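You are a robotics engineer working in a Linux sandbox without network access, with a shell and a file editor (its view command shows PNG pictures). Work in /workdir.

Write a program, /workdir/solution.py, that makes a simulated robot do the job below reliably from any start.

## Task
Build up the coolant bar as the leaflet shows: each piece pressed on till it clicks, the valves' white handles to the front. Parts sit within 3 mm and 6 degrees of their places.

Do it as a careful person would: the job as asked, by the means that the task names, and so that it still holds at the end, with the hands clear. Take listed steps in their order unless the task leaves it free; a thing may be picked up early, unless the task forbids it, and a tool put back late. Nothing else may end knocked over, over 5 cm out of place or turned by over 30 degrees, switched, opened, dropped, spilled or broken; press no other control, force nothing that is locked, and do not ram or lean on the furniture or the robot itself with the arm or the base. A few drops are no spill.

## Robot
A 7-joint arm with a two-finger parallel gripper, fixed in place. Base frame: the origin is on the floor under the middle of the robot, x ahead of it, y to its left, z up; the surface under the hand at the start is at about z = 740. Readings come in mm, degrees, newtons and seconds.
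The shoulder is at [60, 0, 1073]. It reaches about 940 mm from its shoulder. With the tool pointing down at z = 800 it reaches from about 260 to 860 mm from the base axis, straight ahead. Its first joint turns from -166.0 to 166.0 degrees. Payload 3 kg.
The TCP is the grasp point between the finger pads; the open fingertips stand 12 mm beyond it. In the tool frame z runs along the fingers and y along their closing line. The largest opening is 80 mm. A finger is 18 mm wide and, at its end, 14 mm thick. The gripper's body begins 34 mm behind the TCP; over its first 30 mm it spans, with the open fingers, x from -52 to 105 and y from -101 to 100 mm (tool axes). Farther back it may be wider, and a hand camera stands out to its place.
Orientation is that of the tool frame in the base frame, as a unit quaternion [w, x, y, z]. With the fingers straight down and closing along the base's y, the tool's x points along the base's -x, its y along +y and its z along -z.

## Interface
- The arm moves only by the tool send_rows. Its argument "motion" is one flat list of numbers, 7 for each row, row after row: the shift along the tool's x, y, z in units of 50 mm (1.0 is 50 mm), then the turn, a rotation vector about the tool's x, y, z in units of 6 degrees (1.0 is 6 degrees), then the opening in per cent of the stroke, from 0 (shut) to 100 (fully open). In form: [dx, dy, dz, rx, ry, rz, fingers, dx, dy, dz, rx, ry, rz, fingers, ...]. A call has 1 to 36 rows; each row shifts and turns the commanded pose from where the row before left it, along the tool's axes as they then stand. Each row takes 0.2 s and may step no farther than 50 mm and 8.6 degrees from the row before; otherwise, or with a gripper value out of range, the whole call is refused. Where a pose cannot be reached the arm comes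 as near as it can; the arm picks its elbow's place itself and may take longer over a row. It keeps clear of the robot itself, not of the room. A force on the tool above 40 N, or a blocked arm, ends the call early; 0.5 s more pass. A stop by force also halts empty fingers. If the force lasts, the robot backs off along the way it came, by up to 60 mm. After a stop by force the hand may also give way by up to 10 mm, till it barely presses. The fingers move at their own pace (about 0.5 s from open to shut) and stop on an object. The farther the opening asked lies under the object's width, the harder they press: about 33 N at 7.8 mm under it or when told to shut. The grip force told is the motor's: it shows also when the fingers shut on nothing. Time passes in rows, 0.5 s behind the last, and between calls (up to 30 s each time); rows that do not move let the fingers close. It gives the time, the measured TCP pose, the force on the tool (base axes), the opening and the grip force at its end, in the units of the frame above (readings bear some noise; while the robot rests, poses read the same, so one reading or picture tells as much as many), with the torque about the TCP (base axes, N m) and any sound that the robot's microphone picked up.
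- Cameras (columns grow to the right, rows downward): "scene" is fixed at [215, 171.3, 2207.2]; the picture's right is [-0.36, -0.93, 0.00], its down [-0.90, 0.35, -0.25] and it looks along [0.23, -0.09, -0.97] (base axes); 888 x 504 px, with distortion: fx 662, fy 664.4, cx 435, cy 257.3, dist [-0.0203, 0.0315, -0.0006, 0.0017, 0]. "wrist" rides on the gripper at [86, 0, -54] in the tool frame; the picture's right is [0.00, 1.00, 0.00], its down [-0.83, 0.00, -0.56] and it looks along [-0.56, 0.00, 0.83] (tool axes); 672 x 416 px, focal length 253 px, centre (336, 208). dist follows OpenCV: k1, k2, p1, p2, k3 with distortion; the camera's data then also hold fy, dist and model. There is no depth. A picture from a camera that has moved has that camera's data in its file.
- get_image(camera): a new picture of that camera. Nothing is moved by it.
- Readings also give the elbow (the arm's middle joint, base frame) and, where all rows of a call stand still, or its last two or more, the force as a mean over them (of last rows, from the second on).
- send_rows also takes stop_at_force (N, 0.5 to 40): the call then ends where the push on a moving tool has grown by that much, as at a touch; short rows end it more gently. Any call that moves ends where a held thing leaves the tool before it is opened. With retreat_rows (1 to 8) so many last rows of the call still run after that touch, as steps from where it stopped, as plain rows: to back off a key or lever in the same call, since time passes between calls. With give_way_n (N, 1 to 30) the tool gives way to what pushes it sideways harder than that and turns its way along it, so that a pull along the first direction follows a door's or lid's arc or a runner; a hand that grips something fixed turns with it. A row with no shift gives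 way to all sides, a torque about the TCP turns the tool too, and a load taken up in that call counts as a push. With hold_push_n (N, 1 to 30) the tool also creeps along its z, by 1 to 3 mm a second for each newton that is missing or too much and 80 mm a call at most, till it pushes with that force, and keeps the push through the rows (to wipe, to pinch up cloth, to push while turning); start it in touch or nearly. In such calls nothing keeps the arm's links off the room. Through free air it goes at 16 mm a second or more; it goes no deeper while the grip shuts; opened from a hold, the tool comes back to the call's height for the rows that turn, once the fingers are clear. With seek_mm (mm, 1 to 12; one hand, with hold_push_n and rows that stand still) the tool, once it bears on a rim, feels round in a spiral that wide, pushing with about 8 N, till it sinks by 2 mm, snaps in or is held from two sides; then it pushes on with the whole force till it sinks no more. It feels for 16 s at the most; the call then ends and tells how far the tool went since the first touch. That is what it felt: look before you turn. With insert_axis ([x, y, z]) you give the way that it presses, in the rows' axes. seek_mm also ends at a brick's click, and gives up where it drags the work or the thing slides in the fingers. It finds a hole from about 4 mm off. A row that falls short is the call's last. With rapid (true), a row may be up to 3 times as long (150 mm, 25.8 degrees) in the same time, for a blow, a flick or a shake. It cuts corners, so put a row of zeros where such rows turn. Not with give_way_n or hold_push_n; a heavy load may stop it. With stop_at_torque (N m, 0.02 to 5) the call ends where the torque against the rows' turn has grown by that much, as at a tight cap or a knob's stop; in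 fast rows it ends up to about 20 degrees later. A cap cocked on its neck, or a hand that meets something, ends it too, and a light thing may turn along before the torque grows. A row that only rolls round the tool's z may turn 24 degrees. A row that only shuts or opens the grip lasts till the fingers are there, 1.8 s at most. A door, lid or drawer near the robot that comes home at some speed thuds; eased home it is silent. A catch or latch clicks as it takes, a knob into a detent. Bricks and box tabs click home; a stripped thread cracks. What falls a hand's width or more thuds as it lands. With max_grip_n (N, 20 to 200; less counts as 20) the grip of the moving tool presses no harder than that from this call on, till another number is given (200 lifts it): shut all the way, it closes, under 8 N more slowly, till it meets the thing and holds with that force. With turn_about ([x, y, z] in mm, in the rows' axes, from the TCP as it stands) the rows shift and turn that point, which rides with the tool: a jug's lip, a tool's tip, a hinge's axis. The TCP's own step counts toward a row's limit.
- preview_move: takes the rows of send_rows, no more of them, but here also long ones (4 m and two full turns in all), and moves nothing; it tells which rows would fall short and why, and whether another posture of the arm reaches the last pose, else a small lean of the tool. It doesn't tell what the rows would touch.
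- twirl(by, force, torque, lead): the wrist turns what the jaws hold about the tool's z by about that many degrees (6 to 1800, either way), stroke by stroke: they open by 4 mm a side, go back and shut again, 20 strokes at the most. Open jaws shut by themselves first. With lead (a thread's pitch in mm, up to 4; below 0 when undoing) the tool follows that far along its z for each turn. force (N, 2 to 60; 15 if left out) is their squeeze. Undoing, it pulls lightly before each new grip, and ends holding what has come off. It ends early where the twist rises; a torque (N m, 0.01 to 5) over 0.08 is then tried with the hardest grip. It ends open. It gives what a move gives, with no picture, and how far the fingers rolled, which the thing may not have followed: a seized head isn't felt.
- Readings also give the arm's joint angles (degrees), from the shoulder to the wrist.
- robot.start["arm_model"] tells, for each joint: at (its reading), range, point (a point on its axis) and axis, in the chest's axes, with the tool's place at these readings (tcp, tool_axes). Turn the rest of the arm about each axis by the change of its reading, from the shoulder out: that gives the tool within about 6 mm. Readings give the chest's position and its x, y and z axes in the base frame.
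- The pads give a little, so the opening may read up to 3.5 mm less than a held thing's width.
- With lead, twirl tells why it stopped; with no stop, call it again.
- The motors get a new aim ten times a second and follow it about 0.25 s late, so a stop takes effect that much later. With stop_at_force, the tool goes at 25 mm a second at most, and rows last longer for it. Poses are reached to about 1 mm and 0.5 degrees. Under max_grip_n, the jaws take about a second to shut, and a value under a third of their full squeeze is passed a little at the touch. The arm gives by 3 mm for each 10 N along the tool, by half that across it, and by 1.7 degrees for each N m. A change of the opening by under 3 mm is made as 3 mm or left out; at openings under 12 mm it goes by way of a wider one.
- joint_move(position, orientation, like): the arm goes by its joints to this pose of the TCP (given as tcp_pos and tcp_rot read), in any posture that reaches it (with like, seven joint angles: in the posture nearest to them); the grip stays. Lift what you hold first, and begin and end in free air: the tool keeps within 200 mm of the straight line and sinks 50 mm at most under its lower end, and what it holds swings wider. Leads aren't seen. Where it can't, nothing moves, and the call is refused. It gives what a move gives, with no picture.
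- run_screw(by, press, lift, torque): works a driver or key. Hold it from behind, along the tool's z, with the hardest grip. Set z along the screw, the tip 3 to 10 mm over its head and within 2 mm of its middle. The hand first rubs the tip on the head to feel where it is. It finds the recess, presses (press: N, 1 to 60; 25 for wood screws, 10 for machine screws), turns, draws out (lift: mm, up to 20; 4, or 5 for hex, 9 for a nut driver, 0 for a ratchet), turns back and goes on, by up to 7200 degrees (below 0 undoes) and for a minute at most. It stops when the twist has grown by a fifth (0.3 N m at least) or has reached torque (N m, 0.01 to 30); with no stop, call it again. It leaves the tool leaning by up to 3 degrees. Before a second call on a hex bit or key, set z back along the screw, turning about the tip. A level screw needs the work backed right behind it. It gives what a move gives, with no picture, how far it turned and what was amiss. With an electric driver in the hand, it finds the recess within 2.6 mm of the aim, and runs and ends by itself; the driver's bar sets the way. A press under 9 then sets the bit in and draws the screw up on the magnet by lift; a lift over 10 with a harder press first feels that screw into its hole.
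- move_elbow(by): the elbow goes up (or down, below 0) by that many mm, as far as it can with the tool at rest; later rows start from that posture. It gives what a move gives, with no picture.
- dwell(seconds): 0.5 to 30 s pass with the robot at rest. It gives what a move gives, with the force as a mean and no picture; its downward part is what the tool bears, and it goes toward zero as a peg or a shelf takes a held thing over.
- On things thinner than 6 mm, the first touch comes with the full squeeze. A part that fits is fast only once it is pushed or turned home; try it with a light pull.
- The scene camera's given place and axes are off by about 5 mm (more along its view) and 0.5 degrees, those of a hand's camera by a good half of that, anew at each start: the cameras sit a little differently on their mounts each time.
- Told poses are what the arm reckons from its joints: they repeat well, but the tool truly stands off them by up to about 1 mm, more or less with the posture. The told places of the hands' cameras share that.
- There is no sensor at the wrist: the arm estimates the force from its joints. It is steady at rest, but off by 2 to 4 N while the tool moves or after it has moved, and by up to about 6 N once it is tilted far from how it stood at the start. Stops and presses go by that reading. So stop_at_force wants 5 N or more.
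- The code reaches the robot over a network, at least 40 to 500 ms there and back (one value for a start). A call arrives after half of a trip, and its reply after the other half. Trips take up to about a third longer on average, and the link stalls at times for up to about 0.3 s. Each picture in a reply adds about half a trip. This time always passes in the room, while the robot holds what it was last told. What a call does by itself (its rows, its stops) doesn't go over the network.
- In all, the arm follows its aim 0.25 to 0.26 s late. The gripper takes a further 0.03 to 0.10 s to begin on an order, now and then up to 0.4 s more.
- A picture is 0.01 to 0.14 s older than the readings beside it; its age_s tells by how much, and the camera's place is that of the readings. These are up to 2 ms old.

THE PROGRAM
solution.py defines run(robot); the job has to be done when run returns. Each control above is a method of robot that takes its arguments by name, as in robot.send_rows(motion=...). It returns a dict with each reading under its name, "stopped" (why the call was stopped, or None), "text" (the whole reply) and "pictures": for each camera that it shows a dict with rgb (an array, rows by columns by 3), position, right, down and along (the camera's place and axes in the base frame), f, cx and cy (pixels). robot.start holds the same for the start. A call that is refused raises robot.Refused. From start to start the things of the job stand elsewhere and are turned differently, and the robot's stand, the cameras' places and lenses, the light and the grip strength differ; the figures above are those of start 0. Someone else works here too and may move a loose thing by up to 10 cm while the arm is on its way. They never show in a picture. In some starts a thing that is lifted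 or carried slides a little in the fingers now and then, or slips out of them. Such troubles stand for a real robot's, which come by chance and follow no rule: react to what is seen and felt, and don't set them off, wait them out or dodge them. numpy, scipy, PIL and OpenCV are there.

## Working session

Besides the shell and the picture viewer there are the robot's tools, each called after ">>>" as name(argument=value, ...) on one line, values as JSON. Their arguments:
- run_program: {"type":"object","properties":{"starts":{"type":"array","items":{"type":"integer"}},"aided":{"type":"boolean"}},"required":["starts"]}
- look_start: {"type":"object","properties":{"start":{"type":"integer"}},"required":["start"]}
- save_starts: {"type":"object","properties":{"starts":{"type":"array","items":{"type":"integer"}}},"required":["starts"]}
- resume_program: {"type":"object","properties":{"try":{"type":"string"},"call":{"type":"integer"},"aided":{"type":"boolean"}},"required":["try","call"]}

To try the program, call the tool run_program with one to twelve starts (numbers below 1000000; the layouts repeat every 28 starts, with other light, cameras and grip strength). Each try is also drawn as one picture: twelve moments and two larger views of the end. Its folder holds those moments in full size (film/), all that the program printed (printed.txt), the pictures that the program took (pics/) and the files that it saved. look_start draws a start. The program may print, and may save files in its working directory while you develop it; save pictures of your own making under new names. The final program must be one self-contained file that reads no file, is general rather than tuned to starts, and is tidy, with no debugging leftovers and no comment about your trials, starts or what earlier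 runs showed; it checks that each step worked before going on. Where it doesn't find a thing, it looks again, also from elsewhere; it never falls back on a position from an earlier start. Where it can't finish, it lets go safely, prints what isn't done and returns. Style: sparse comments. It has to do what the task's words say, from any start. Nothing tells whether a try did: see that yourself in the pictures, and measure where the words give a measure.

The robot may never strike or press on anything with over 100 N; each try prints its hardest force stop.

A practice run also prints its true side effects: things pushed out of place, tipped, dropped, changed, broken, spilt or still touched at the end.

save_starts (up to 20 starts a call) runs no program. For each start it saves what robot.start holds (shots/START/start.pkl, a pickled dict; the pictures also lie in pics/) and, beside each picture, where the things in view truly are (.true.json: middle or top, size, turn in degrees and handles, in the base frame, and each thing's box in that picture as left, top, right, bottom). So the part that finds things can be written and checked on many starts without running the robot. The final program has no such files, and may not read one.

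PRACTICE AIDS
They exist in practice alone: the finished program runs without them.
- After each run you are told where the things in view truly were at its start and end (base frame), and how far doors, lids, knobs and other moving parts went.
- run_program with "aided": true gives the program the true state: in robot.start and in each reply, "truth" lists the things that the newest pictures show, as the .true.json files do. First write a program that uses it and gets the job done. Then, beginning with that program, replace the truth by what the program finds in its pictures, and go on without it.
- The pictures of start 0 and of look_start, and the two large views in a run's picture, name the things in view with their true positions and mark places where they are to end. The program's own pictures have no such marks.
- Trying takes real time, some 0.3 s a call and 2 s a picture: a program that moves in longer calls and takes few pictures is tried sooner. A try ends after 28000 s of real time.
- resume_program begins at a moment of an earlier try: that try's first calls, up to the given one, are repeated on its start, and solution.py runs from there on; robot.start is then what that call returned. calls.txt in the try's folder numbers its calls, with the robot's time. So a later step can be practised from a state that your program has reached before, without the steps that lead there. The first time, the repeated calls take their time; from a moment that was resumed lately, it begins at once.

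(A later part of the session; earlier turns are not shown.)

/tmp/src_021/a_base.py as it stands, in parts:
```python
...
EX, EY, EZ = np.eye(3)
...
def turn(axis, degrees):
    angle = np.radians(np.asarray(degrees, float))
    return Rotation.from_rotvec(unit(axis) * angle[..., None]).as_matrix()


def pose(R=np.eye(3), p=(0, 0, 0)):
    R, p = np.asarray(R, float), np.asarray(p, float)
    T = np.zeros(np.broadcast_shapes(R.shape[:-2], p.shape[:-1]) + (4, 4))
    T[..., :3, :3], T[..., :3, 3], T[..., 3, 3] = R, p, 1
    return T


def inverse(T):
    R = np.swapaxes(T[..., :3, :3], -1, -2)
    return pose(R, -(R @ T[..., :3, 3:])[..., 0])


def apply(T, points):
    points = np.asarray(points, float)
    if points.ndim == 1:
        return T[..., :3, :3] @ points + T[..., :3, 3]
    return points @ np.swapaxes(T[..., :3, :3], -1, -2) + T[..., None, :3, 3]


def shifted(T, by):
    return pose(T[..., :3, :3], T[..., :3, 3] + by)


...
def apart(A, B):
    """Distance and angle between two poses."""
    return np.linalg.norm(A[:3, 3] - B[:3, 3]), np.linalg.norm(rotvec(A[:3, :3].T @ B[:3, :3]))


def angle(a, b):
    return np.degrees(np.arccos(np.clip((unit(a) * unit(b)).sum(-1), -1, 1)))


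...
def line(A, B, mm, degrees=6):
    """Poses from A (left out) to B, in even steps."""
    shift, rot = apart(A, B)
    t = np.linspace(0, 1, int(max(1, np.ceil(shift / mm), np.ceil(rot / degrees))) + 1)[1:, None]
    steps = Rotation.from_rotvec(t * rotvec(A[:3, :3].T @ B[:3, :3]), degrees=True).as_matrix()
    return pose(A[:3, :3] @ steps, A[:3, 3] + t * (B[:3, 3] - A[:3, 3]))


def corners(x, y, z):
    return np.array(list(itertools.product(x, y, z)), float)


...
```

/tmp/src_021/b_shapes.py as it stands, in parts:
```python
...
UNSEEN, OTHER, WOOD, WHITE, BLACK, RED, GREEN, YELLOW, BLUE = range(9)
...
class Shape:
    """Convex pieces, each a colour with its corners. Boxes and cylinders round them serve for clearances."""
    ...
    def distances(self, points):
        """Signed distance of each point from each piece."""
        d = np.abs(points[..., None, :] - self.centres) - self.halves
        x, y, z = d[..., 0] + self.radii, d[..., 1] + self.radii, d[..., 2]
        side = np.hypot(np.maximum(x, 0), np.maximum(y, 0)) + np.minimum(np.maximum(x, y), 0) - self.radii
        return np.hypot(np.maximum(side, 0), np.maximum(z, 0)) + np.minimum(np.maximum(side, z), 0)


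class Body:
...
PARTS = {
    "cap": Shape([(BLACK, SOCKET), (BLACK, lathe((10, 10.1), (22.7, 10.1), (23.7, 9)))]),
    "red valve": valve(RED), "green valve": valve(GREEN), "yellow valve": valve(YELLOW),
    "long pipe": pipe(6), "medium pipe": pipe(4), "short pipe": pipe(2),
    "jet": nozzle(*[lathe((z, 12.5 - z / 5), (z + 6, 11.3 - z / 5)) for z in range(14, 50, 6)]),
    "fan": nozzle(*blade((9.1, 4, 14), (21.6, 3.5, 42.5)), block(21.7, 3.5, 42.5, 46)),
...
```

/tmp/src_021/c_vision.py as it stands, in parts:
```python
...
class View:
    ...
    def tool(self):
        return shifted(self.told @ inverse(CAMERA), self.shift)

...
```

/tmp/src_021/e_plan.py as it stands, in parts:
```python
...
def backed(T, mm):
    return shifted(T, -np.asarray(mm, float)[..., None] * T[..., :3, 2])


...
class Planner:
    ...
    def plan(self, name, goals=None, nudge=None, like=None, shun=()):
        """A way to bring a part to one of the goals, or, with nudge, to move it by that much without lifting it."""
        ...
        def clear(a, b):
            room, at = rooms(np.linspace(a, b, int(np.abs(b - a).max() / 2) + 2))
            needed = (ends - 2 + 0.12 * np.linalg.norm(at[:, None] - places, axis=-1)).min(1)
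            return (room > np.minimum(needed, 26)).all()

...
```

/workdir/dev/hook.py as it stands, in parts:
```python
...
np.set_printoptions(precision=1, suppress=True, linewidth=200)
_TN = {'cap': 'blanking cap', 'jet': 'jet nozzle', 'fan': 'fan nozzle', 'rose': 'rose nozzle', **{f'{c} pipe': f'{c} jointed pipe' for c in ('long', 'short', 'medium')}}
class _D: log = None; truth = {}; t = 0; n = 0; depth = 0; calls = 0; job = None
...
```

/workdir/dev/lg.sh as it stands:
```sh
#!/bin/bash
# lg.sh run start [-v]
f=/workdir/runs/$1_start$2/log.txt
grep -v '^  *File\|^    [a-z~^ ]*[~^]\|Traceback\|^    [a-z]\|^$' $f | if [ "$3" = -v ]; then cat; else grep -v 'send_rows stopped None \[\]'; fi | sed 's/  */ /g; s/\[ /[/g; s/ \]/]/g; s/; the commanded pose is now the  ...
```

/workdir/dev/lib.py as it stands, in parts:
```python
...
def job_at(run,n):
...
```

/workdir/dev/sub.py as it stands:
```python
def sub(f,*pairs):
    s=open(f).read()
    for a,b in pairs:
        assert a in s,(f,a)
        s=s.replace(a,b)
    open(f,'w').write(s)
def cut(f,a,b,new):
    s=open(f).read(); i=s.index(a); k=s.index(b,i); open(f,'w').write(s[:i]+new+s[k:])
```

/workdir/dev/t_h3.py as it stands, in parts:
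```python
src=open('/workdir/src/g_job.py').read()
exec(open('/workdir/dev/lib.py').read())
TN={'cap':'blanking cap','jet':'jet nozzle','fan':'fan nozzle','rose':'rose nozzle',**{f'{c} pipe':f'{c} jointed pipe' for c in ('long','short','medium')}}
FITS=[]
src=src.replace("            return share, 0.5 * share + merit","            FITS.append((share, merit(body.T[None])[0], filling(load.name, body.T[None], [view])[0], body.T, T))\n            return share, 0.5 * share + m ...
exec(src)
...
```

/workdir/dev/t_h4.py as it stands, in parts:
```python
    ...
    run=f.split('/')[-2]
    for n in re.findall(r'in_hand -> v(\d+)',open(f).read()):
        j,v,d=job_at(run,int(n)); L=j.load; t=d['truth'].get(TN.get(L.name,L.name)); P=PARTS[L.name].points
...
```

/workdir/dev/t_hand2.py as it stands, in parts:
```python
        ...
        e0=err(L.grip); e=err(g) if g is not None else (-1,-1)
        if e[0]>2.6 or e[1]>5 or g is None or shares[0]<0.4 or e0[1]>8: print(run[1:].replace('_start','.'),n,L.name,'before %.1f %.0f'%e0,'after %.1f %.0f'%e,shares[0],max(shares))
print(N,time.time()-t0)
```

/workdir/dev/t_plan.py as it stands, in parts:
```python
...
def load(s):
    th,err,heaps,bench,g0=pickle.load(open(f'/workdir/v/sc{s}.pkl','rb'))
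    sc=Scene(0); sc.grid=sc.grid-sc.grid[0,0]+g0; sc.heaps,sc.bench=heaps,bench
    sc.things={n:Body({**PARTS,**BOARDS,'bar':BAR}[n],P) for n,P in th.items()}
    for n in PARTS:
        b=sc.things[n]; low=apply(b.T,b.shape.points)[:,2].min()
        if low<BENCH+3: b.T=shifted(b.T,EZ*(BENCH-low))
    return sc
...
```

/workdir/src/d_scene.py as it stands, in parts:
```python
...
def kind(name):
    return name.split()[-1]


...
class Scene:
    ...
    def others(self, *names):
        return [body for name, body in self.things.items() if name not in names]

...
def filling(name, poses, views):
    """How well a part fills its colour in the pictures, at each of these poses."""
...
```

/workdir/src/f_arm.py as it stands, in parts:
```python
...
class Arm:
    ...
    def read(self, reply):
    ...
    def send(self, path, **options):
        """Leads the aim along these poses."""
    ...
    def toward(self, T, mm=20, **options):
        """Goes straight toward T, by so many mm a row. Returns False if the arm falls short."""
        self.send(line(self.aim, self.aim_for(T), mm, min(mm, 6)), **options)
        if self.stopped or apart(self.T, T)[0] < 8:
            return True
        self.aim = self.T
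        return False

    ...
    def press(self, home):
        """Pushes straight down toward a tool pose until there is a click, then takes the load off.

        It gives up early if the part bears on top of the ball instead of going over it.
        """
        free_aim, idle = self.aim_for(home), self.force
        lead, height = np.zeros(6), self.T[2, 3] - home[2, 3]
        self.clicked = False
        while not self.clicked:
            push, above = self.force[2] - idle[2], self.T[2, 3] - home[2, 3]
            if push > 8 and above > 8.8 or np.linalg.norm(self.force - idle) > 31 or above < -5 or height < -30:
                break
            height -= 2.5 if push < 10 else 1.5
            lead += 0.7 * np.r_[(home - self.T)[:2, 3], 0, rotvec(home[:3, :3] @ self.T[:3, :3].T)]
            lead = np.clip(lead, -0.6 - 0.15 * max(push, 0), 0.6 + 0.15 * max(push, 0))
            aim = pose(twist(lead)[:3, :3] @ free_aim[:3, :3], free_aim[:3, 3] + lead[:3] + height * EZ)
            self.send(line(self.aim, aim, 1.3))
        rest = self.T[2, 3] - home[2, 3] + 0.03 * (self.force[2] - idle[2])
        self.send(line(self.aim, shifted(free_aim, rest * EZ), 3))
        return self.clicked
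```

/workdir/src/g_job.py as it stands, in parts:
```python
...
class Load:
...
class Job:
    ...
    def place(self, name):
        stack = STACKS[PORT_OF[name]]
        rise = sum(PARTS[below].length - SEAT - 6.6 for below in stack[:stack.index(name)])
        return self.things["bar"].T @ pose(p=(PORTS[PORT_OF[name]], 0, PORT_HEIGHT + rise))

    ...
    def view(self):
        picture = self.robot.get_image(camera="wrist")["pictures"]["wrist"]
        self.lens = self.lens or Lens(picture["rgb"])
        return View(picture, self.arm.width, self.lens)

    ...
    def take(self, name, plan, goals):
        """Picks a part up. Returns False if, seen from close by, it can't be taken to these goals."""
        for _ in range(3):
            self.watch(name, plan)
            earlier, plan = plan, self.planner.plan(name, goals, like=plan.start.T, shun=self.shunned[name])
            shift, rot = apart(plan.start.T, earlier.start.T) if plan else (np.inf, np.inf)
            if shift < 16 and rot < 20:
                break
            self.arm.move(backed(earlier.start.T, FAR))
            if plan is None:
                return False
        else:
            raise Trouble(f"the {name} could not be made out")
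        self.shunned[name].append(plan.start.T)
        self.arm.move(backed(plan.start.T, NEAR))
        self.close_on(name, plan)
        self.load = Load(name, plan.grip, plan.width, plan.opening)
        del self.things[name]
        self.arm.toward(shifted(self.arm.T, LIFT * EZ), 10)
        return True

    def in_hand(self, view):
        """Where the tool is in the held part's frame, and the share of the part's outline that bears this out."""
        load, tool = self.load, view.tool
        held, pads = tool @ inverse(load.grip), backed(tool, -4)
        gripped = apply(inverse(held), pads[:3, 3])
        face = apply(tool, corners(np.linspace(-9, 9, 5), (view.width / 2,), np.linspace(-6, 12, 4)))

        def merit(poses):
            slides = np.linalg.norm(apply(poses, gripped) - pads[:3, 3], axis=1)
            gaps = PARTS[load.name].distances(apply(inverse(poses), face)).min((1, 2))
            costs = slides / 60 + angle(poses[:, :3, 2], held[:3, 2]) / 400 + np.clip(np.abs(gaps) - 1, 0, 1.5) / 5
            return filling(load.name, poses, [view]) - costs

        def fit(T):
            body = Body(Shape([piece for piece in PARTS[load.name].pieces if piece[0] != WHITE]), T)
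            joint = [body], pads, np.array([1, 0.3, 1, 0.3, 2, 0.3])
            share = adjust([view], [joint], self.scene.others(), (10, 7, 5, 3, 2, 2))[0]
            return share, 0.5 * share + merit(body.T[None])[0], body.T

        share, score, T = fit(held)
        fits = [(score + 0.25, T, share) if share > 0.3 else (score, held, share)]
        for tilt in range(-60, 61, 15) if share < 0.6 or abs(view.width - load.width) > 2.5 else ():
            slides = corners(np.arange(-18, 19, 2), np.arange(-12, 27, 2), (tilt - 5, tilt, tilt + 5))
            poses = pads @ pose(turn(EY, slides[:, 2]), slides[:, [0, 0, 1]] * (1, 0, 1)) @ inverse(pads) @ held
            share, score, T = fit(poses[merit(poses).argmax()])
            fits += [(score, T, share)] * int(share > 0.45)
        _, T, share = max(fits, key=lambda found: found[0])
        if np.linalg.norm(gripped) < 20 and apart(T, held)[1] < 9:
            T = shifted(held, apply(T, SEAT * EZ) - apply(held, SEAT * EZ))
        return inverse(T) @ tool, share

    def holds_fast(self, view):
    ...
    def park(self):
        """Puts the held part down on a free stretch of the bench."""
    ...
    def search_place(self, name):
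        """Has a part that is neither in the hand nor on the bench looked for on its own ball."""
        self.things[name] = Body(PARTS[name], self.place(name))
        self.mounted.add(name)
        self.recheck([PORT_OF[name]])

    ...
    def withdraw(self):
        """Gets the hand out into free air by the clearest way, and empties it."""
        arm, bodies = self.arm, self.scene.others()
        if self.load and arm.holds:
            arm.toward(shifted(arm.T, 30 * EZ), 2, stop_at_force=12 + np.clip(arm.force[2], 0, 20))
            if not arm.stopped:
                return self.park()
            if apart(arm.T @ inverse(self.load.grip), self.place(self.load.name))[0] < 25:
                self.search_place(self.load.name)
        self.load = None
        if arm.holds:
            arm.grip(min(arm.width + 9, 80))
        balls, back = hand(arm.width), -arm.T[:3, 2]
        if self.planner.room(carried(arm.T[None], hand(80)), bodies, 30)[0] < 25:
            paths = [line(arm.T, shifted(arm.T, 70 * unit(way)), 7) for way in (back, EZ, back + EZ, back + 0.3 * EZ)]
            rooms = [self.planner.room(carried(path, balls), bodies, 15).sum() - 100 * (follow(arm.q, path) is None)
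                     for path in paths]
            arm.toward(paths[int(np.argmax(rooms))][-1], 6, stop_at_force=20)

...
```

```bash
cd /workdir; dev/lg.sh 022 59 | grep -v 'fit_stack -> v[0-9]* n2 sh[^|]*] $' | grep -v '\(joint_move\|dwell\) stopped None \[\]' | grep -B9 -A3 'TROUBLE' | cut -c1-260 | sed 's/send_rows stopped None//'
```

```text
 80 c43 plan -> red valve c2.1(0.9,0.7) lean-15 z31 w22/33 tilt14 2s
 80 c43 plan -> green valve c6.2(1.7,1.8) lean-53 z12 w25/36 tilt40 1s
 80 c43 plan -> yellow valve None 2s
 80 c43 relocate yellow valve
 80 c43 plan -> yellow valve c4.0(0.8,0.7) lean-90 z7 w25/36 tilt3 1s
 80 c43 take yellow valve
 119 c50 watch -> v13 err [0.3 0. -0.5] tilt 93.0/93
 119 c50 plan -> yellow valve c2.0(0.4,1.1) lean-90 z7 w25/36 tilt3 1s
 127 c54 send_rows stopped stopped in row 5: the force on the tool changed by as much as was asked; the commanded pose now lies on the row's line, as far along as the tool got [] [427.1 618.4 762.] [-3.5, 0.2, 2.5] 35.9
 127 c54 take TROUBLE the fingers met something on their way to the yellow valve
 127 c54 relocate TROUBLE the fingers met something on their way to the yellow valve
 127 c54 recover 
 127 c54 withdraw 
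 130 c55 survey 
--
 679 c400 in_hand -> v67 sh0.38 moved [0.5 0. 0.2] [-0.1 1.2 0.] err [1.4 -0.1 8.2] tilt 1.3/0
 686 c402 in_hand -> v68 sh0.37 moved [0.5 -0. -0.1] [0.1 -0.3 0.] err [1.7 0.2 8.3] tilt 0.4/1
 686 c402 anchor -> [0.4 -0.1 -0.1]
 690 c405 press tilt 1 dir [-0. 0.] q [48 30 16 94 -8 58 -99] idle [-2. 0.4 1.]
 695 c410 press -> False rot [0.1 -0.1 -0.3]
 698 c414 press tilt 1 dir [-0. 0.] q [48 29 16 94 -8 57 -98] idle [-2.1 0. -0.6]
 704 c419 press -> False rot [0.1 -0. 0.]
 708 c423 press tilt 1 dir [-0. 0.] q [47 29 16 94 -8 58 -99] idle [-1.8 1. 0.3]
 714 c429 press -> False rot [-0.1 -0.1 -0.3]
 714 c429 mount TROUBLE the long pipe did not click
 714 c429 recover 
 714 c429 withdraw 
 718 c430 park 
--
 908 c553 fit_stack -> v92 n2 sh[83 95] shift[-0. 0.1 -0.3] gre top[0.1 -0.3] lean[0.1 -0.4] yaw-0 r1.0 m0.3 err [0.5 0.7 -0.2] tilt 0.4/0 yaw -0 | sho top[0.3 -0.2] lean[0.3 0.2] r-0.8 m0.3 err [0.1 0. -1.1] tilt 0.4/0
 908 c553 plan -> long pipe c1.6(0.4,0.4) lean0 z117 w25/36 tilt0 9s
 908 c553 take long pipe
 923 c559 watch -> v94 err [0.2 -0.4 -0.6] tilt 0.0/0
 923 c559 plan -> long pipe c-0.4(0.3,0.4) lean0 z117 w25/36 tilt0 7s
 935 c563 close_on -> w 25.0 F [-3. -1. -0.5]
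 937 c564 mount 
 942 c569 in_hand -> v95 sh0.38 moved [-0.1 0.2 -0.7] [0.1 1.7 0.] err [1.9 -0.2 11.5] tilt 1.7/0
 949 c570 send_rows stopped stopped in row 22: the force on the tool changed by as much as was asked; the commanded pose now lies on the row's line, as far along as the tool got [] [387.3 596.2 985.5] [-1.8, 0.2, 2.7] 17.2
 949 c570 mount TROUBLE the long pipe did not get down to its ball
 949 c570 recover 
 949 c570 withdraw 
 952 c571 park 
--
 1361 c848 in_hand -> v143 sh0.97 moved [0.6 0.2 0.5] [-0. -0. -0.] err [1. -0.3 -0.8] tilt 105.0/105
 1371 c852 plan -> jet c6.2(1.5,1.3) lean-75 z8 w25/36 tilt30 2s
 1371 c852 plan -> jet c6.4(1.5,1.4) lean-75 z8 w25/36 tilt30 4s
 1371 c852 take jet
 1384 c858 watch -> v145 err [0.2 0.4 -0.1] tilt 105.0/105
 1384 c858 plan -> jet c4.5(1.6,1.7) lean-68 z9 w25/36 tilt38 3s
 1394 c864 close_on -> w 24.6 F [-2.7 -1.5 2.9]
 1397 c865 mount 
 1400 c867 joint_move stopped the held thing left the tool ['heard: thud'] [440.7 371.2 926.5] [-1.7, -0.5, 3.0] 0.0
 1400 c867 mount TROUBLE a move was stopped: the held thing left the tool
 1400 c867 recover 
 1400 c867 withdraw 
 1400 c867 survey 
```

```bash
cd /workdir; dev/lg.sh 022 59 -v| grep -v 'fit_stack -> v[0-9]* n2 sh[^|]*] $' | awk '/ c38[5-9] | c39[0-9] | c4[0-3][0-9] | c57[0-9] | c58[0-5] /' | cut -c1-200 | sed 's/send_rows stopped None//' | grep -v ' c4[12][0-9]  \['; OMP_NUM_THREADS=1 python3 dev/t_h3.py 022.59:67 022.59:95
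```

```text
 661 c390 watch -> v66 err [0.6 0.5 -0.6] tilt 0.0/0
 661 c390 plan -> long pipe c-0.2(0.4,0.5) lean0 z117 w25/36 tilt0 5s
 672 c395 close_on -> w 25.0 F [-3.1 0.7 2.5]
 674 c396 mount 
 679 c400 in_hand -> v67 sh0.38 moved [0.5 0. 0.2] [-0.1 1.2 0.] err [1.4 -0.1 8.2] tilt 1.3/0
 686 c402 in_hand -> v68 sh0.37 moved [0.5 -0. -0.1] [0.1 -0.3 0.] err [1.7 0.2 8.3] tilt 0.4/1
 686 c402 anchor -> [0.4 -0.1 -0.1]
 690 c405 press tilt 1 dir [-0. 0.] q [48 30 16 94 -8 58 -99] idle [-2. 0.4 1.]
 691 c406  [] [0.3 0.7 11.3] [-3.9, -0.1, -0.3] 24.2
 692 c407  [] [0.4 -0.1 9.5] [-3.2, -1.6, 4.6] 24.2
 693 c408  [] [0.4 0.2 9.3] [-2.7, -0.8, 6.6] 24.2
 694 c409  [] [-0.1 0.2 9.2] [-1.8, -0.2, 9.6] 24.2
 695 c410 press -> False rot [0.1 -0.1 -0.3]
 698 c414 press tilt 1 dir [-0. 0.] q [48 29 16 94 -8 57 -98] idle [-2.1 0. -0.6]
 704 c419 press -> False rot [0.1 -0. 0.]
 708 c423 press tilt 1 dir [-0. 0.] q [47 29 16 94 -8 58 -99] idle [-1.8 1. 0.3]
 714 c429 press -> False rot [-0.1 -0.1 -0.3]
 714 c429 mount TROUBLE the long pipe did not click
 714 c429 recover 
 714 c429 withdraw 
 718 c430 park 
 725 c435 in_hand -> v69 sh0.42 moved [0.4 -0.1 -0.] [0.2 0.6 -0.] err [-2.1 -0.9 7.9] tilt 1.5/0
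 731 c436 send_rows stopped stopped in row 20: the force on the tool changed by as much as was asked; the commanded pose now lies on the row's line, as far along as the tool got [] [341.6 393.8 865.2]
 736 c439 survey 
 949 c570 send_rows stopped stopped in row 22: the force on the tool changed by as much as was asked; the commanded pose now lies on the row's line, as far along as the tool got [] [387.3 596.2 985.5]
 949 c570 mount TROUBLE the long pipe did not get down to its ball
 949 c570 recover 
 949 c570 withdraw 
 952 c571 park 
 959 c575 in_hand -> v96 sh0.64 moved [-2.3 0.9 19.7] [-1.6 -0.6 -0.] err [0.8 0.2 1.3] tilt 2.0/2
 964 c578 in_hand -> v97 sh0.93 moved [1.7 -0.4 2.2] [-0.4 -1.1 -0.] err [0.2 0. -1.2] tilt 0.9/1
 973 c582 survey 
022.59:67 long pipe 24.2 0
  share 0.38 merit 0.82 fill 0.83 [ 1.4 -0.1  8.2] 1  from [-0.1  0.4  8.3] 0
  share 0.03 merit 0.67 fill 0.84 [-37.9  10.3  33.7] 66  from [-37.5  10.2  32.8] 65
  share 0.05 merit 0.67 fill 0.79 [-26.8   7.5  18.1] 41  from [-26.6   7.4  18.2] 40
  share 0.19 merit 0.69 fill 0.81 [-15.6   4.3   8.3] 23  from [-17.5   5.   10.3] 25
  share 0.10 merit 0.79 fill 0.83 [-6.2  1.9  9.4] 8  from [-7.2  2.3  8.9] 10
  share 0.39 merit 0.78 fill 0.80 [ 1.7 -0.2  7.7] 2  from [ 3.5 -0.5  8.5] 5
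  share 0.16 merit 0.70 fill 0.74 [ 5.4 -1.   7.2] 7  from [ 7.1 -1.5  9. ] 10
  share 0.08 merit 0.49 fill 0.68 [ 8.4 -1.9  8.8] 23  from [ 9.6 -2.2 10.3] 25
  share 0.04 merit 0.13 fill 0.32 [21.7 -5.2 21.1] 40  from [22.5 -5.6 20.3] 40
  share 0.05 merit -0.03 fill 0.24 [24.7 -5.7 25.5] 52  from [25.9 -6.5 26.5] 55
  true-ish fill [0.9]
022.59:95 long pipe 24.2 0
  share 0.38 merit 0.82 fill 0.83 [ 1.9 -0.2 11.6] 2  from [ 0.6  0.2 10.8] 0
  share 0.14 merit 0.63 fill 0.81 [-36.5  10.   35. ] 63  from [-36.7  10.2  35.5] 65
  share 0.11 merit 0.68 fill 0.79 [-25.9   7.3  20.3] 40  from [-25.9   7.3  20.8] 40
  share 0.03 merit 0.72 fill 0.80 [-15.5   4.6  13.7] 24  from [-16.8   4.8  14.8] 25
  share 0.20 merit 0.81 fill 0.85 [-5.3  1.8 12.5] 7  from [-6.6  2.1 11.5] 10
  share 0.37 merit 0.81 fill 0.82 [ 1.8 -0.2 11.2] 2  from [ 0.6  0.2 10.8] 0
  share 0.15 merit 0.75 fill 0.78 [ 6.2 -1.3 11.3] 8  from [ 7.7 -1.7 11.4] 10
  share 0.10 merit 0.46 fill 0.67 [ 7.2 -1.6 12.7] 22  from [10.3 -2.4 12.8] 25
  share 0.05 merit 0.13 fill 0.28 [24.4 -5.8 21.7] 40  from [25.1 -6.3 20.7] 40
  share 0.08 merit -0.09 fill 0.37 [13.5 -3.  23.6] 51  from [17.  -4.1 25. ] 55
  true-ish fill [0.9]
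```

View /workdir/v/m.png

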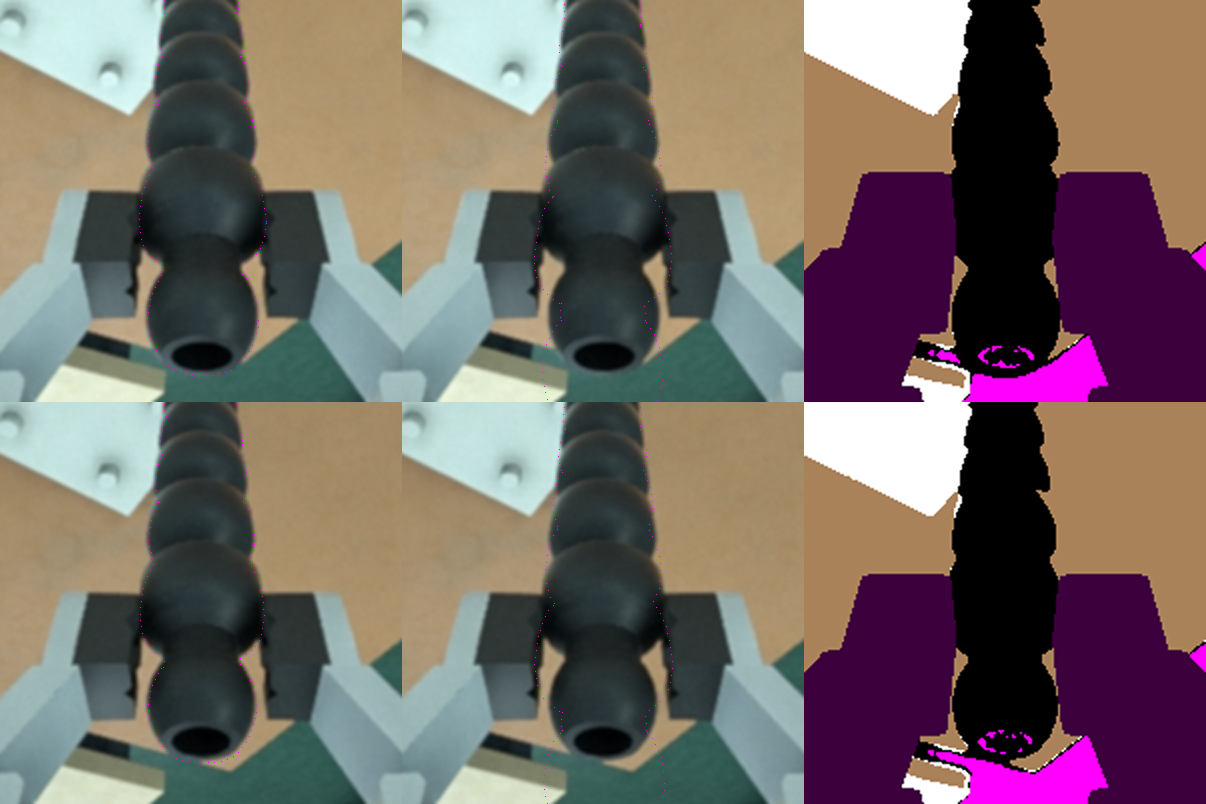

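```bash
cd /workdir; cat > dev/t_h5.py <<'E'
exec(open('/workdir/dev/lib.py').read())
import re,os
TN={'cap':'blanking cap','jet':'jet nozzle','fan':'fan nozzle','rose':'rose nozzle',**{f'{c} pipe':f'{c} jointed pipe' for c in ('long','short','medium')}}
_a=adjust; SH=[]
def adjust(*a,**k):
    o=_a(*a,**k); SH.append(o[0]); return o
if os.path.exists('/tmp/h5.pkl'): cases=pickle.load(open('/tmp/h5.pkl','rb')); new=False
else:
    new=True; cases=[(f.split('/')[-2],int(n)) for f in sorted(glob.glob('/workdir/runs/01[6-9]*/log.txt')+glob.glob('/workdir/runs/02*/log.txt')) for n in re.findall(r'in_hand -> v(\d+)',open(f).read())]
keep=[]; bad=0
for run,n in cases:
    j,v,d=job_at(run,n); L=j.load; t=d['truth'].get(TN.get(L.name,L.name)); P=PARTS[L.name].points
    if not t: continue
    SH.clear(); g,sh=j.in_hand(v)
    def err(g):
        T=v.tool@inverse(g); return np.linalg.norm(apply(T,(P.min(0)+P.max(0))/2)-t['centre']),abs(angle(T[:3,2],EZ)-t['tilt'])
    e0,e=err(L.grip),err(g)
    if len(SH)>1 or e[0]>3.5: keep.append((run,n))
    if e[0]>3.5 or e[1]>6 or e0[0]>5:
        print(run[1:].replace('_start','.'),n,L.name,'before %.1f %.0f'%e0,'after %.1f %.0f'%e,'first %.2f chosen %.2f'%(SH[0],sh),'BAD'*int(e[0]>3.5 or e[1]>6)); bad+=e[0]>3.5 or e[1]>6
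print(len(cases),len(keep),'bad',bad)
if new: pickle.dump(keep,open('/tmp/h5.pkl','wb'))
E
rm -f /tmp/h5.pkl; time OMP_NUM_THREADS=1 python3 dev/t_h5.py
```

```text
19.13 23 red valve before 5.0 3 after 4.0 2 first 0.66 chosen 0.66 BAD
20.28 49 jet before 9.1 24 after 9.2 24 first 0.81 chosen 0.81 BAD
20.29 28 red valve before 13.9 17 after 3.6 6 first 0.15 chosen 0.85 BAD
20.29 29 red valve before 4.3 5 after 3.7 5 first 0.87 chosen 0.87 BAD
20.29 41 green valve before 21.9 2 after 2.1 1 first 0.04 chosen 0.71 
20.29 42 green valve before 9.7 38 after 9.1 37 first 0.52 chosen 0.52 BAD
20.29 43 green valve before 9.1 37 after 9.5 36 first 0.64 chosen 0.64 BAD
20.29 44 green valve before 14.8 90 after 25.8 87 first 0.28 chosen 0.50 BAD
20.29 45 green valve before 18.1 98 after 18.0 98 first 0.57 chosen 0.57 BAD
20.40 74 long pipe before 6.1 0 after 2.1 1 first 0.58 chosen 0.58 
21.38 53 short pipe before 242.1 90 after 242.1 88 first 0.78 chosen 0.78 BAD
21.38 54 short pipe before 112.6 0 after 112.6 0 first 0.08 chosen 0.08 BAD
21.42 18 cap before 4.4 0 after 3.7 0 first 0.67 chosen 0.67 BAD
21.42 19 cap before 2.3 12 after 0.9 12 first 0.93 chosen 0.93 BAD
21.42 42 green valve before 20.2 34 after 20.2 34 first 0.21 chosen 0.21 BAD
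21.42 43 green valve before 20.0 34 after 20.0 34 first 0.19 chosen 0.19 BAD
22.57 134 jet before 15.0 31 after 9.3 24 first 0.16 chosen 0.54 BAD
22.57 135 jet before 8.9 24 after 8.8 24 first 0.83 chosen 0.83 BAD
22.59 67 long pipe before 8.3 0 after 8.3 1 first 0.38 chosen 0.38 BAD
22.59 68 long pipe before 8.4 1 after 8.5 1 first 0.37 chosen 0.37 BAD
22.59 69 long pipe before 8.0 1 after 8.2 2 first 0.42 chosen 0.42 BAD
22.59 95 long pipe before 10.8 0 after 11.7 2 first 0.38 chosen 0.38 BAD
22.59 96 long pipe before 21.2 0 after 1.6 0 first 0.55 chosen 0.64 
22.60 50 green valve before 4.4 8 after 1.7 8 first 0.59 chosen 0.59 BAD
22.60 51 green valve before 1.8 8 after 1.4 8 first 0.60 chosen 0.60 BAD
697 70 bad 22
real	2m22.851s
user	2m18.639s
sys	0m1.688s
```

```bash
cd /workdir; cat > /tmp/e.py <<'E'
exec(open('/workdir/dev/sub.py').read())
cut('src/g_job.py','        def merit(poses):','        _, T, share = max(fits','''        def merit(poses):
            gaps = PARTS[load.name].distances(apply(inverse(poses), face)).min((1, 2))
            return filling(load.name, poses, [view]) - np.clip(np.abs(gaps) - 1, 0, 1.5) / 5

        def change(poses):
            slides = np.linalg.norm(apply(poses, gripped) - pads[:3, 3], axis=1)
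            return slides / 60 + angle(poses[:, :3, 2], held[:3, 2]) / 400

        def fit(T):
            body = Body(Shape([piece for piece in PARTS[load.name].pieces if piece[0] != WHITE]), T)
            joint = [body], pads, np.array([1, 0.3, 1, 0.3, 2, 0.3])
            share = adjust([view], [joint], self.scene.others(), (10, 7, 5, 3, 2, 2))[0]
            return share, share + (merit(body.T[None]) - change(body.T[None]))[0], body.T

        share, score, T = fit(held)
        fits = [(score + 0.25, T, share) if share > 0.3 else (score, held, share)]
        for tilt in range(-90, 91, 15) if share < 0.65 or abs(view.width - load.width) > 2.5 else ():
            slides = corners(np.arange(-18, 19, 2), np.arange(-12, 27, 2), (tilt - 5, tilt, tilt + 5))
            poses = pads @ pose(turn(EY, slides[:, 2]), slides[:, [0, 0, 1]] * (1, 0, 1)) @ inverse(pads) @ held
            merits = merit(poses)
            for i in {(merits - weight * change(poses)).argmax() for weight in (1, 0.2)}:
                share, score, T = fit(poses[i])
                fits += [(score, T, share)] * int(share > 0.45)
''')
E
python3 /tmp/e.py; time OMP_NUM_THREADS=1 python3 dev/t_h5.py
```

```text
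19.13 23 red valve before 5.0 3 after 4.0 2 first 0.66 chosen 0.66 BAD
20.28 48 jet before 1.8 1 after 5.4 18 first 0.51 chosen 0.95 BAD
20.28 49 jet before 9.1 24 after 9.2 24 first 0.81 chosen 0.81 BAD
20.29 28 red valve before 13.9 17 after 2.3 3 first 0.15 chosen 0.88 
20.29 29 red valve before 4.3 5 after 3.7 5 first 0.87 chosen 0.87 BAD
20.29 41 green valve before 21.9 2 after 2.1 1 first 0.04 chosen 0.71 
20.29 42 green valve before 9.7 38 after 9.1 37 first 0.52 chosen 0.52 BAD
20.29 43 green valve before 9.1 37 after 9.5 36 first 0.64 chosen 0.64 BAD
20.29 44 green valve before 14.8 90 after 2.2 2 first 0.28 chosen 0.80 
20.29 45 green valve before 18.1 98 after 18.0 98 first 0.57 chosen 0.57 BAD
20.40 74 long pipe before 6.1 0 after 1.0 0 first 0.58 chosen 0.89 
21.38 53 short pipe before 242.1 90 after 242.1 88 first 0.78 chosen 0.78 BAD
21.38 54 short pipe before 112.6 0 after 116.2 2 first 0.08 chosen 0.55 BAD
21.42 18 cap before 4.4 0 after 3.7 0 first 0.67 chosen 0.67 BAD
21.42 42 green valve before 20.2 34 after 19.3 46 first 0.21 chosen 0.56 BAD
21.42 43 green valve before 20.0 34 after 18.1 45 first 0.19 chosen 0.56 BAD
22.57 91 fan before 1.3 0 after 4.9 0 first 0.44 chosen 0.74 BAD
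22.57 134 jet before 15.0 31 after 10.7 29 first 0.16 chosen 0.70 BAD
22.57 135 jet before 8.9 24 after 8.8 24 first 0.83 chosen 0.83 BAD
22.59 67 long pipe before 8.3 0 after 8.3 1 first 0.38 chosen 0.38 BAD
22.59 68 long pipe before 8.4 1 after 8.5 1 first 0.37 chosen 0.37 BAD
22.59 69 long pipe before 8.0 1 after 8.2 2 first 0.42 chosen 0.42 BAD
22.59 95 long pipe before 10.8 0 after 11.7 2 first 0.38 chosen 0.38 BAD
22.59 96 long pipe before 21.2 0 after 1.6 0 first 0.55 chosen 0.64 
22.60 50 green valve before 4.4 8 after 1.7 8 first 0.59 chosen 0.59 BAD
70 70 bad 20
real	1m28.800s
user	1m27.579s
sys	0m0.831s
```

```bash
cd /workdir; sed -i 's/return share, 0.5 \* share + merit/return share, share + (merit/g' dev/t_h3.py;  OMP_NUM_THREADS=1 python3 dev/t_h3.py 020.28:49 022.57:135 020.29:42 | grep -v '^  share 0.[0123]'; dev/lg.sh 022 57 | grep -B8 -A6 "can't be set down" | cut -c1-220 | head -40
```

```text
020.28:49 jet 24.6 96
  share 0.81 merit 0.86 fill 0.86 [ 3.1  1.6 -8.5] 120  from [ 3.1  1.6 -8.4] 120
  true-ish fill [0.6]
022.57:135 jet 24.1 81
  share 0.83 merit 0.85 fill 0.85 [ 4.9  2.5 -6.8] 105  from [ 5.3  2.7 -6.6] 105
  true-ish fill [0.4]
020.29:42 green valve 17.1 38
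  share 0.52 merit 0.48 fill 0.75 [4.  3.4 7.5] 1  from [4.8 4.1 7.3] 0
  share 0.57 merit 0.74 fill 0.76 [ 2.5  2.9 -7.4] 55  from [ 4.2  3.8 -7.8] 60
  share 0.58 merit 0.74 fill 0.75 [ 2.6  2.9 -7. ] 53  from [ 5.7  4.7 -7.3] 55
  share 0.59 merit 0.70 fill 0.70 [ 0.7  1.8 -3.7] 42  from [ 3.8  3.6 -3.6] 40
  share 0.65 merit 0.74 fill 0.74 [ 2.8  2.6 -7.6] 52  from [ 4.3  3.9 -4.9] 55
  share 0.64 merit 0.71 fill 0.71 [ 0.5  1.5 -1.3] 43  from [-0.1  1.3  4.6] 55
  true-ish fill [0.8]
 1287 c805 fit_stack -> v131 n2 sh[89 99 90] shift[0.2 0.2 -0.2] yel top[-0. 0.1] lean[-0.1 0.1] yaw-2 r0.4 m0.7 err [0.3 -0.7 0.4] tilt 0.1/0 yaw -0 | med top[0. 0.4] lean[0. 0.2] r-0.5 m0.1 err [0.3 -0. -0.7] tilt 0.2/
 1287 c805 plan -> jet c5.5(0.6,1.8) lean-68 z9 w25/36 tilt36 2s
 1287 c805 take jet
 1300 c813 watch -> v133 err [-0.2 -0.6 -0.1] tilt 105.0/105
 1300 c813 plan -> jet c2.8(0.4,1.2) lean-68 z9 w25/36 tilt38 1s
 1308 c819 close_on -> w 24.6 F [2.5 -0.5 1.8]
 1310 c820 mount 
 1318 c825 in_hand -> v134 sh0.54 moved [-3.6 0.1 4.2] [0. 54.7 0.] err [-0.9 0.7 -9.3] tilt 54.9/31
 1318 c825 mount TROUBLE the jet can't be set down as it is held
 1318 c825 recover 
 1318 c825 withdraw 
 1323 c826 park 
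 1329 c831 in_hand -> v135 sh0.83 moved [-0.4 -0. 0.4] [-0. -0. -0.] err [4.9 2.5 -6.9] tilt 105.0/81
 1334 c832 send_rows stopped stopped in row 20: the force on the tool changed by as much as was asked; the commanded pose now lies on the row's line, as far along as the tool got [] [456.6 285.3 762.4] [1.5, -0.4, 2.4] 2
 1338 c835 survey 
```

View /workdir/v/m.png

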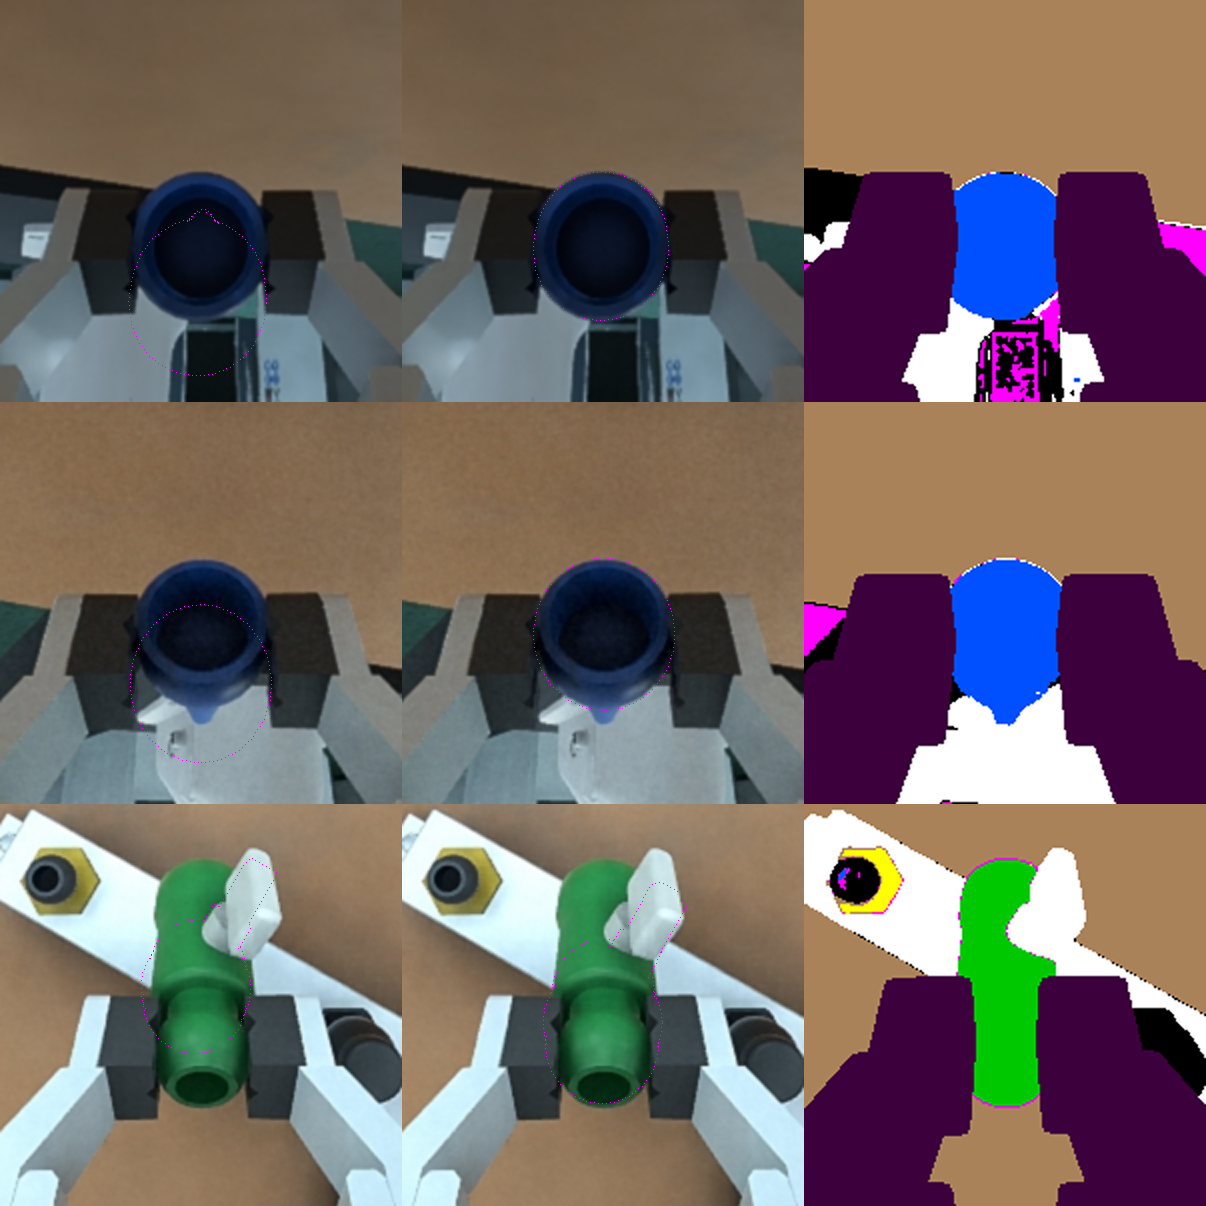

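```bash
cd /workdir; cat > /tmp/t.py <<'E'
exec(open('/workdir/dev/lib.py').read())
np.set_printoptions(precision=2)
for run,n in (('022_start59',67),('022_start59',95)):
    j,view,d=job_at(run,n); load=j.load; tool=view.tool
    held, pads = tool @ inverse(load.grip), backed(tool, -4)
    face = apply(tool, corners(np.linspace(-9, 9, 5), (view.width / 2,), np.linspace(-6, 12, 4)))
    for dz in range(-4,25,2):
        T=shifted(held,-dz*EZ); gaps = PARTS[load.name].distances(apply(inverse(T), face)).min()
        body = Body(PARTS[load.name], T); joint = [body], pads, np.array([1, 0.3, 1, 0.3, 2, 0.3])
        share = adjust([view], [joint], j.scene.others(), (10, 7, 5, 3, 2, 2))[0]
        print(dz,filling(load.name,T[None],[view]),'gap %.1f'%gaps,'share %.2f'%share,(held-body.T)[:3,3])
    print(held[:3,3],tool[:3,3],d['truth']['long jointed pipe'])
E
OMP_NUM_THREADS=1 python3 /tmp/t.py
```

```text
-4 [0.82] gap -0.5 share 0.39 [-4.38  1.44 -5.01]
-2 [0.83] gap -0.5 share 0.38 [-3.75  1.21 -1.96]
0 [0.81] gap -0.6 share 0.38 [-2.88  1.02  0.11]
2 [0.8] gap -0.6 share 0.47 [-2.23  0.82  3.2 ]
4 [0.81] gap -0.6 share 0.75 [-0.22  0.23  7.34]
6 [0.81] gap -0.6 share 0.88 [0.18 0.11 8.09]
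8 [0.87] gap -0.6 share 0.86 [0.47 0.05 8.39]
10 [0.86] gap -0.6 share 0.83 [ 0.72 -0.03  8.78]
12 [0.87] gap -0.6 share 0.63 [ 1.85 -0.29 11.09]
14 [0.86] gap -0.6 share 0.55 [ 2.84 -0.6  13.69]
16 [0.88] gap -0.6 share 0.53 [ 2.94 -0.56 14.15]
18 [0.89] gap -0.2 share 0.46 [ 4.16 -0.96 17.4 ]
20 [0.89] gap 1.8 share 0.40 [ 4.89 -1.03 19.64]
22 [0.89] gap 2.7 share 0.45 [ 6.36 -1.48 23.42]
24 [0.86] gap 2.7 share 0.38 [ 6.9  -1.62 24.21]
[388.13 596.57 895.92] [ 387.8   596.31 1012.92] {'name': 'long jointed pipe', 'centre': [388.0, 596.0, 958.0], 'size': [26.0, 26.0, 141.0], 'yaw': 81.0, 'tilt': 0, 'foot_top_z': [887.0, 1029.0]}
-4 [0.82] gap -0.6 share 0.42 [-4.91  1.31 -4.52]
-2 [0.83] gap -0.6 share 0.39 [-4.59  1.17 -3.63]
0 [0.83] gap -0.5 share 0.38 [-3.36  0.91 -0.77]
2 [0.82] gap -0.5 share 0.38 [-2.4   0.69  1.77]
4 [0.81] gap -0.5 share 0.43 [-1.63  0.46  4.02]
6 [0.82] gap -0.5 share 0.60 [0.1  0.08 8.1 ]
8 [0.83] gap -0.5 share 0.89 [ 1.   -0.21 10.62]
10 [0.87] gap -0.5 share 0.90 [ 1.27 -0.26 11.09]
12 [0.87] gap -0.5 share 0.89 [ 1.5  -0.33 11.4 ]
14 [0.87] gap -0.5 share 0.88 [ 1.7 -0.4 11.7]
16 [0.86] gap -0.5 share 0.57 [ 3.41 -0.76 15.39]
18 [0.89] gap -0.2 share 0.56 [ 4.11 -0.99 16.88]
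20 [0.89] gap 1.8 share 0.47 [ 4.71 -1.11 18.79]
22 [0.89] gap 2.8 share 0.48 [ 5.88 -1.41 21.85]
24 [0.89] gap 2.9 share 0.40 [ 6.24 -1.63 25.39]
[387.46 596.08 895.41] [ 387.68  596.29 1012.42] {'name': 'long jointed pipe', 'centre': [387.0, 596.0, 955.0], 'size': [26.0, 26.0, 141.0], 'yaw': -4.0, 'tilt': 0, 'foot_top_z': [884.0, 1025.0]}
```

```bash
cd /workdir; cat > /tmp/e.py <<'E'
exec(open('/workdir/dev/sub.py').read())
cut('src/g_job.py','        def merit(poses):','        _, T, share = max(fits','''        def merit(poses):
            slides = np.linalg.norm(apply(poses, gripped) - pads[:3, 3], axis=1)
            gaps = shape.distances(apply(inverse(poses), face)).min((1, 2))
            costs = slides / 60 + angle(poses[:, :3, 2], held[:3, 2]) / 400 + np.clip(np.abs(gaps) - 1, 0, 1.5) / 5
            return filling(load.name, poses, [view]) - costs

        def fit(T):
            body = Body(Shape([piece for piece in shape.pieces if piece[0] != WHITE]), T)
            joint = [body], pads, np.array([1, 0.3, 1, 0.3, 2, 0.3])
            share = adjust([view], [joint], self.scene.others(), (10, 7, 5, 3, 2, 2))[0]
            return share * (1 if ribbed else 0.5) + merit(body.T[None])[0], body.T, share

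        score, T, share = fit(held)
        fits = [(score + 0.25, T, share) if share > 0.3 else (score, held, share)]
        if share < 0.6 or abs(view.width - load.width) > 2.5:
            guesses = [shifted(held, slide * held[:3, 2]) for slide in (-20, -15, -10, -5, 5, 10, 15, 20) * ribbed]
            for tilt in range(-90, 91, 15):
                slides = corners(np.arange(-18, 19, 2), np.arange(-12, 27, 2), (tilt - 5, tilt, tilt + 5))
                poses = pads @ pose(turn(EY, slides[:, 2]), slides[:, [0, 0, 1]] * (1, 0, 1)) @ inverse(pads) @ held
                guesses.append(poses[merit(poses).argmax()])
            fits += [found for found in map(fit, guesses) if found[2] > 0.45]
''')
sub('src/g_job.py',('''        load, tool = self.load, view.tool
        held, pads''','''        load, tool = self.load, view.tool
        shape, ribbed = PARTS[load.name], kind(load.name) == "pipe"
        held, pads'''),
('''        if self.load and arm.holds:
            arm.toward(shifted(arm.T, 30 * EZ), 2, stop_at_force=12 + np.clip(arm.force[2], 0, 20))
            if not arm.stopped:
                return self.park()
            if apart(arm.T @ inverse(self.load.grip), self.place(self.load.name))[0] < 25:
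                self.search_place(self.load.name)
''','''        if self.load and arm.holds and not arm.clicked:
            arm.toward(shifted(arm.T, 30 * EZ), 2, stop_at_force=12 + np.clip(arm.force[2], 0, 20))
            if not arm.stopped:
                return self.park()
        if self.load and apart(arm.T @ inverse(self.load.grip), self.place(self.load.name))[0] < 15:
            self.search_place(self.load.name)
'''),
('''        self.load = Load(name, plan.grip, plan.width, plan.opening)
''','''        self.load, self.arm.clicked = Load(name, plan.grip, plan.width, plan.opening), False
'''))
sub('src/f_arm.py',('''            self.send(line(self.aim, aim, 1.3))
''','''            try:
                self.send(line(self.aim, aim, 1.3))
            except Trouble:
                if not self.clicked:  # the jolt of the click itself may stop the move
                    raise
'''))
E
python3 /tmp/e.py; time OMP_NUM_THREADS=1 python3 dev/t_h5.py
```

```text
19.13 23 red valve before 5.0 3 after 4.0 2 first 0.66 chosen 0.66 BAD
20.28 49 jet before 9.1 24 after 9.2 24 first 0.81 chosen 0.81 BAD
20.29 28 red valve before 13.9 17 after 3.6 6 first 0.15 chosen 0.85 BAD
20.29 29 red valve before 4.3 5 after 3.7 5 first 0.87 chosen 0.87 BAD
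20.29 41 green valve before 21.9 2 after 2.1 1 first 0.04 chosen 0.71 
20.29 42 green valve before 9.7 38 after 9.1 37 first 0.52 chosen 0.52 BAD
20.29 43 green valve before 9.1 37 after 9.5 36 first 0.64 chosen 0.64 BAD
20.29 44 green valve before 14.8 90 after 2.1 1 first 0.28 chosen 0.77 
20.29 45 green valve before 18.1 98 after 18.0 98 first 0.57 chosen 0.57 BAD
20.40 74 long pipe before 6.1 0 after 1.0 0 first 0.58 chosen 0.90 
21.32 64 short pipe before 0.8 0 after 4.8 1 first 0.30 chosen 0.48 BAD
21.38 53 short pipe before 242.1 90 after 242.1 88 first 0.78 chosen 0.78 BAD
21.38 54 short pipe before 112.6 0 after 118.3 6 first 0.08 chosen 0.75 BAD
21.42 18 cap before 4.4 0 after 3.7 0 first 0.67 chosen 0.67 BAD
21.42 42 green valve before 20.2 34 after 19.3 46 first 0.21 chosen 0.56 BAD
21.42 43 green valve before 20.0 34 after 18.1 45 first 0.19 chosen 0.56 BAD
22.57 134 jet before 15.0 31 after 9.3 24 first 0.16 chosen 0.54 BAD
22.57 135 jet before 8.9 24 after 8.8 24 first 0.83 chosen 0.83 BAD
22.59 67 long pipe before 8.3 0 after 0.7 0 first 0.38 chosen 0.90 
22.59 68 long pipe before 8.4 1 after 0.9 1 first 0.37 chosen 0.91 
22.59 69 long pipe before 8.0 1 after 1.3 0 first 0.42 chosen 0.91 
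22.59 95 long pipe before 10.8 0 after 0.4 1 first 0.38 chosen 0.91 
22.59 96 long pipe before 21.2 0 after 0.7 0 first 0.55 chosen 0.94 
22.60 50 green valve before 4.4 8 after 1.7 8 first 0.59 chosen 0.59 BAD
70 70 bad 16
real	1m23.643s
user	1m21.157s
sys	0m0.910s
```

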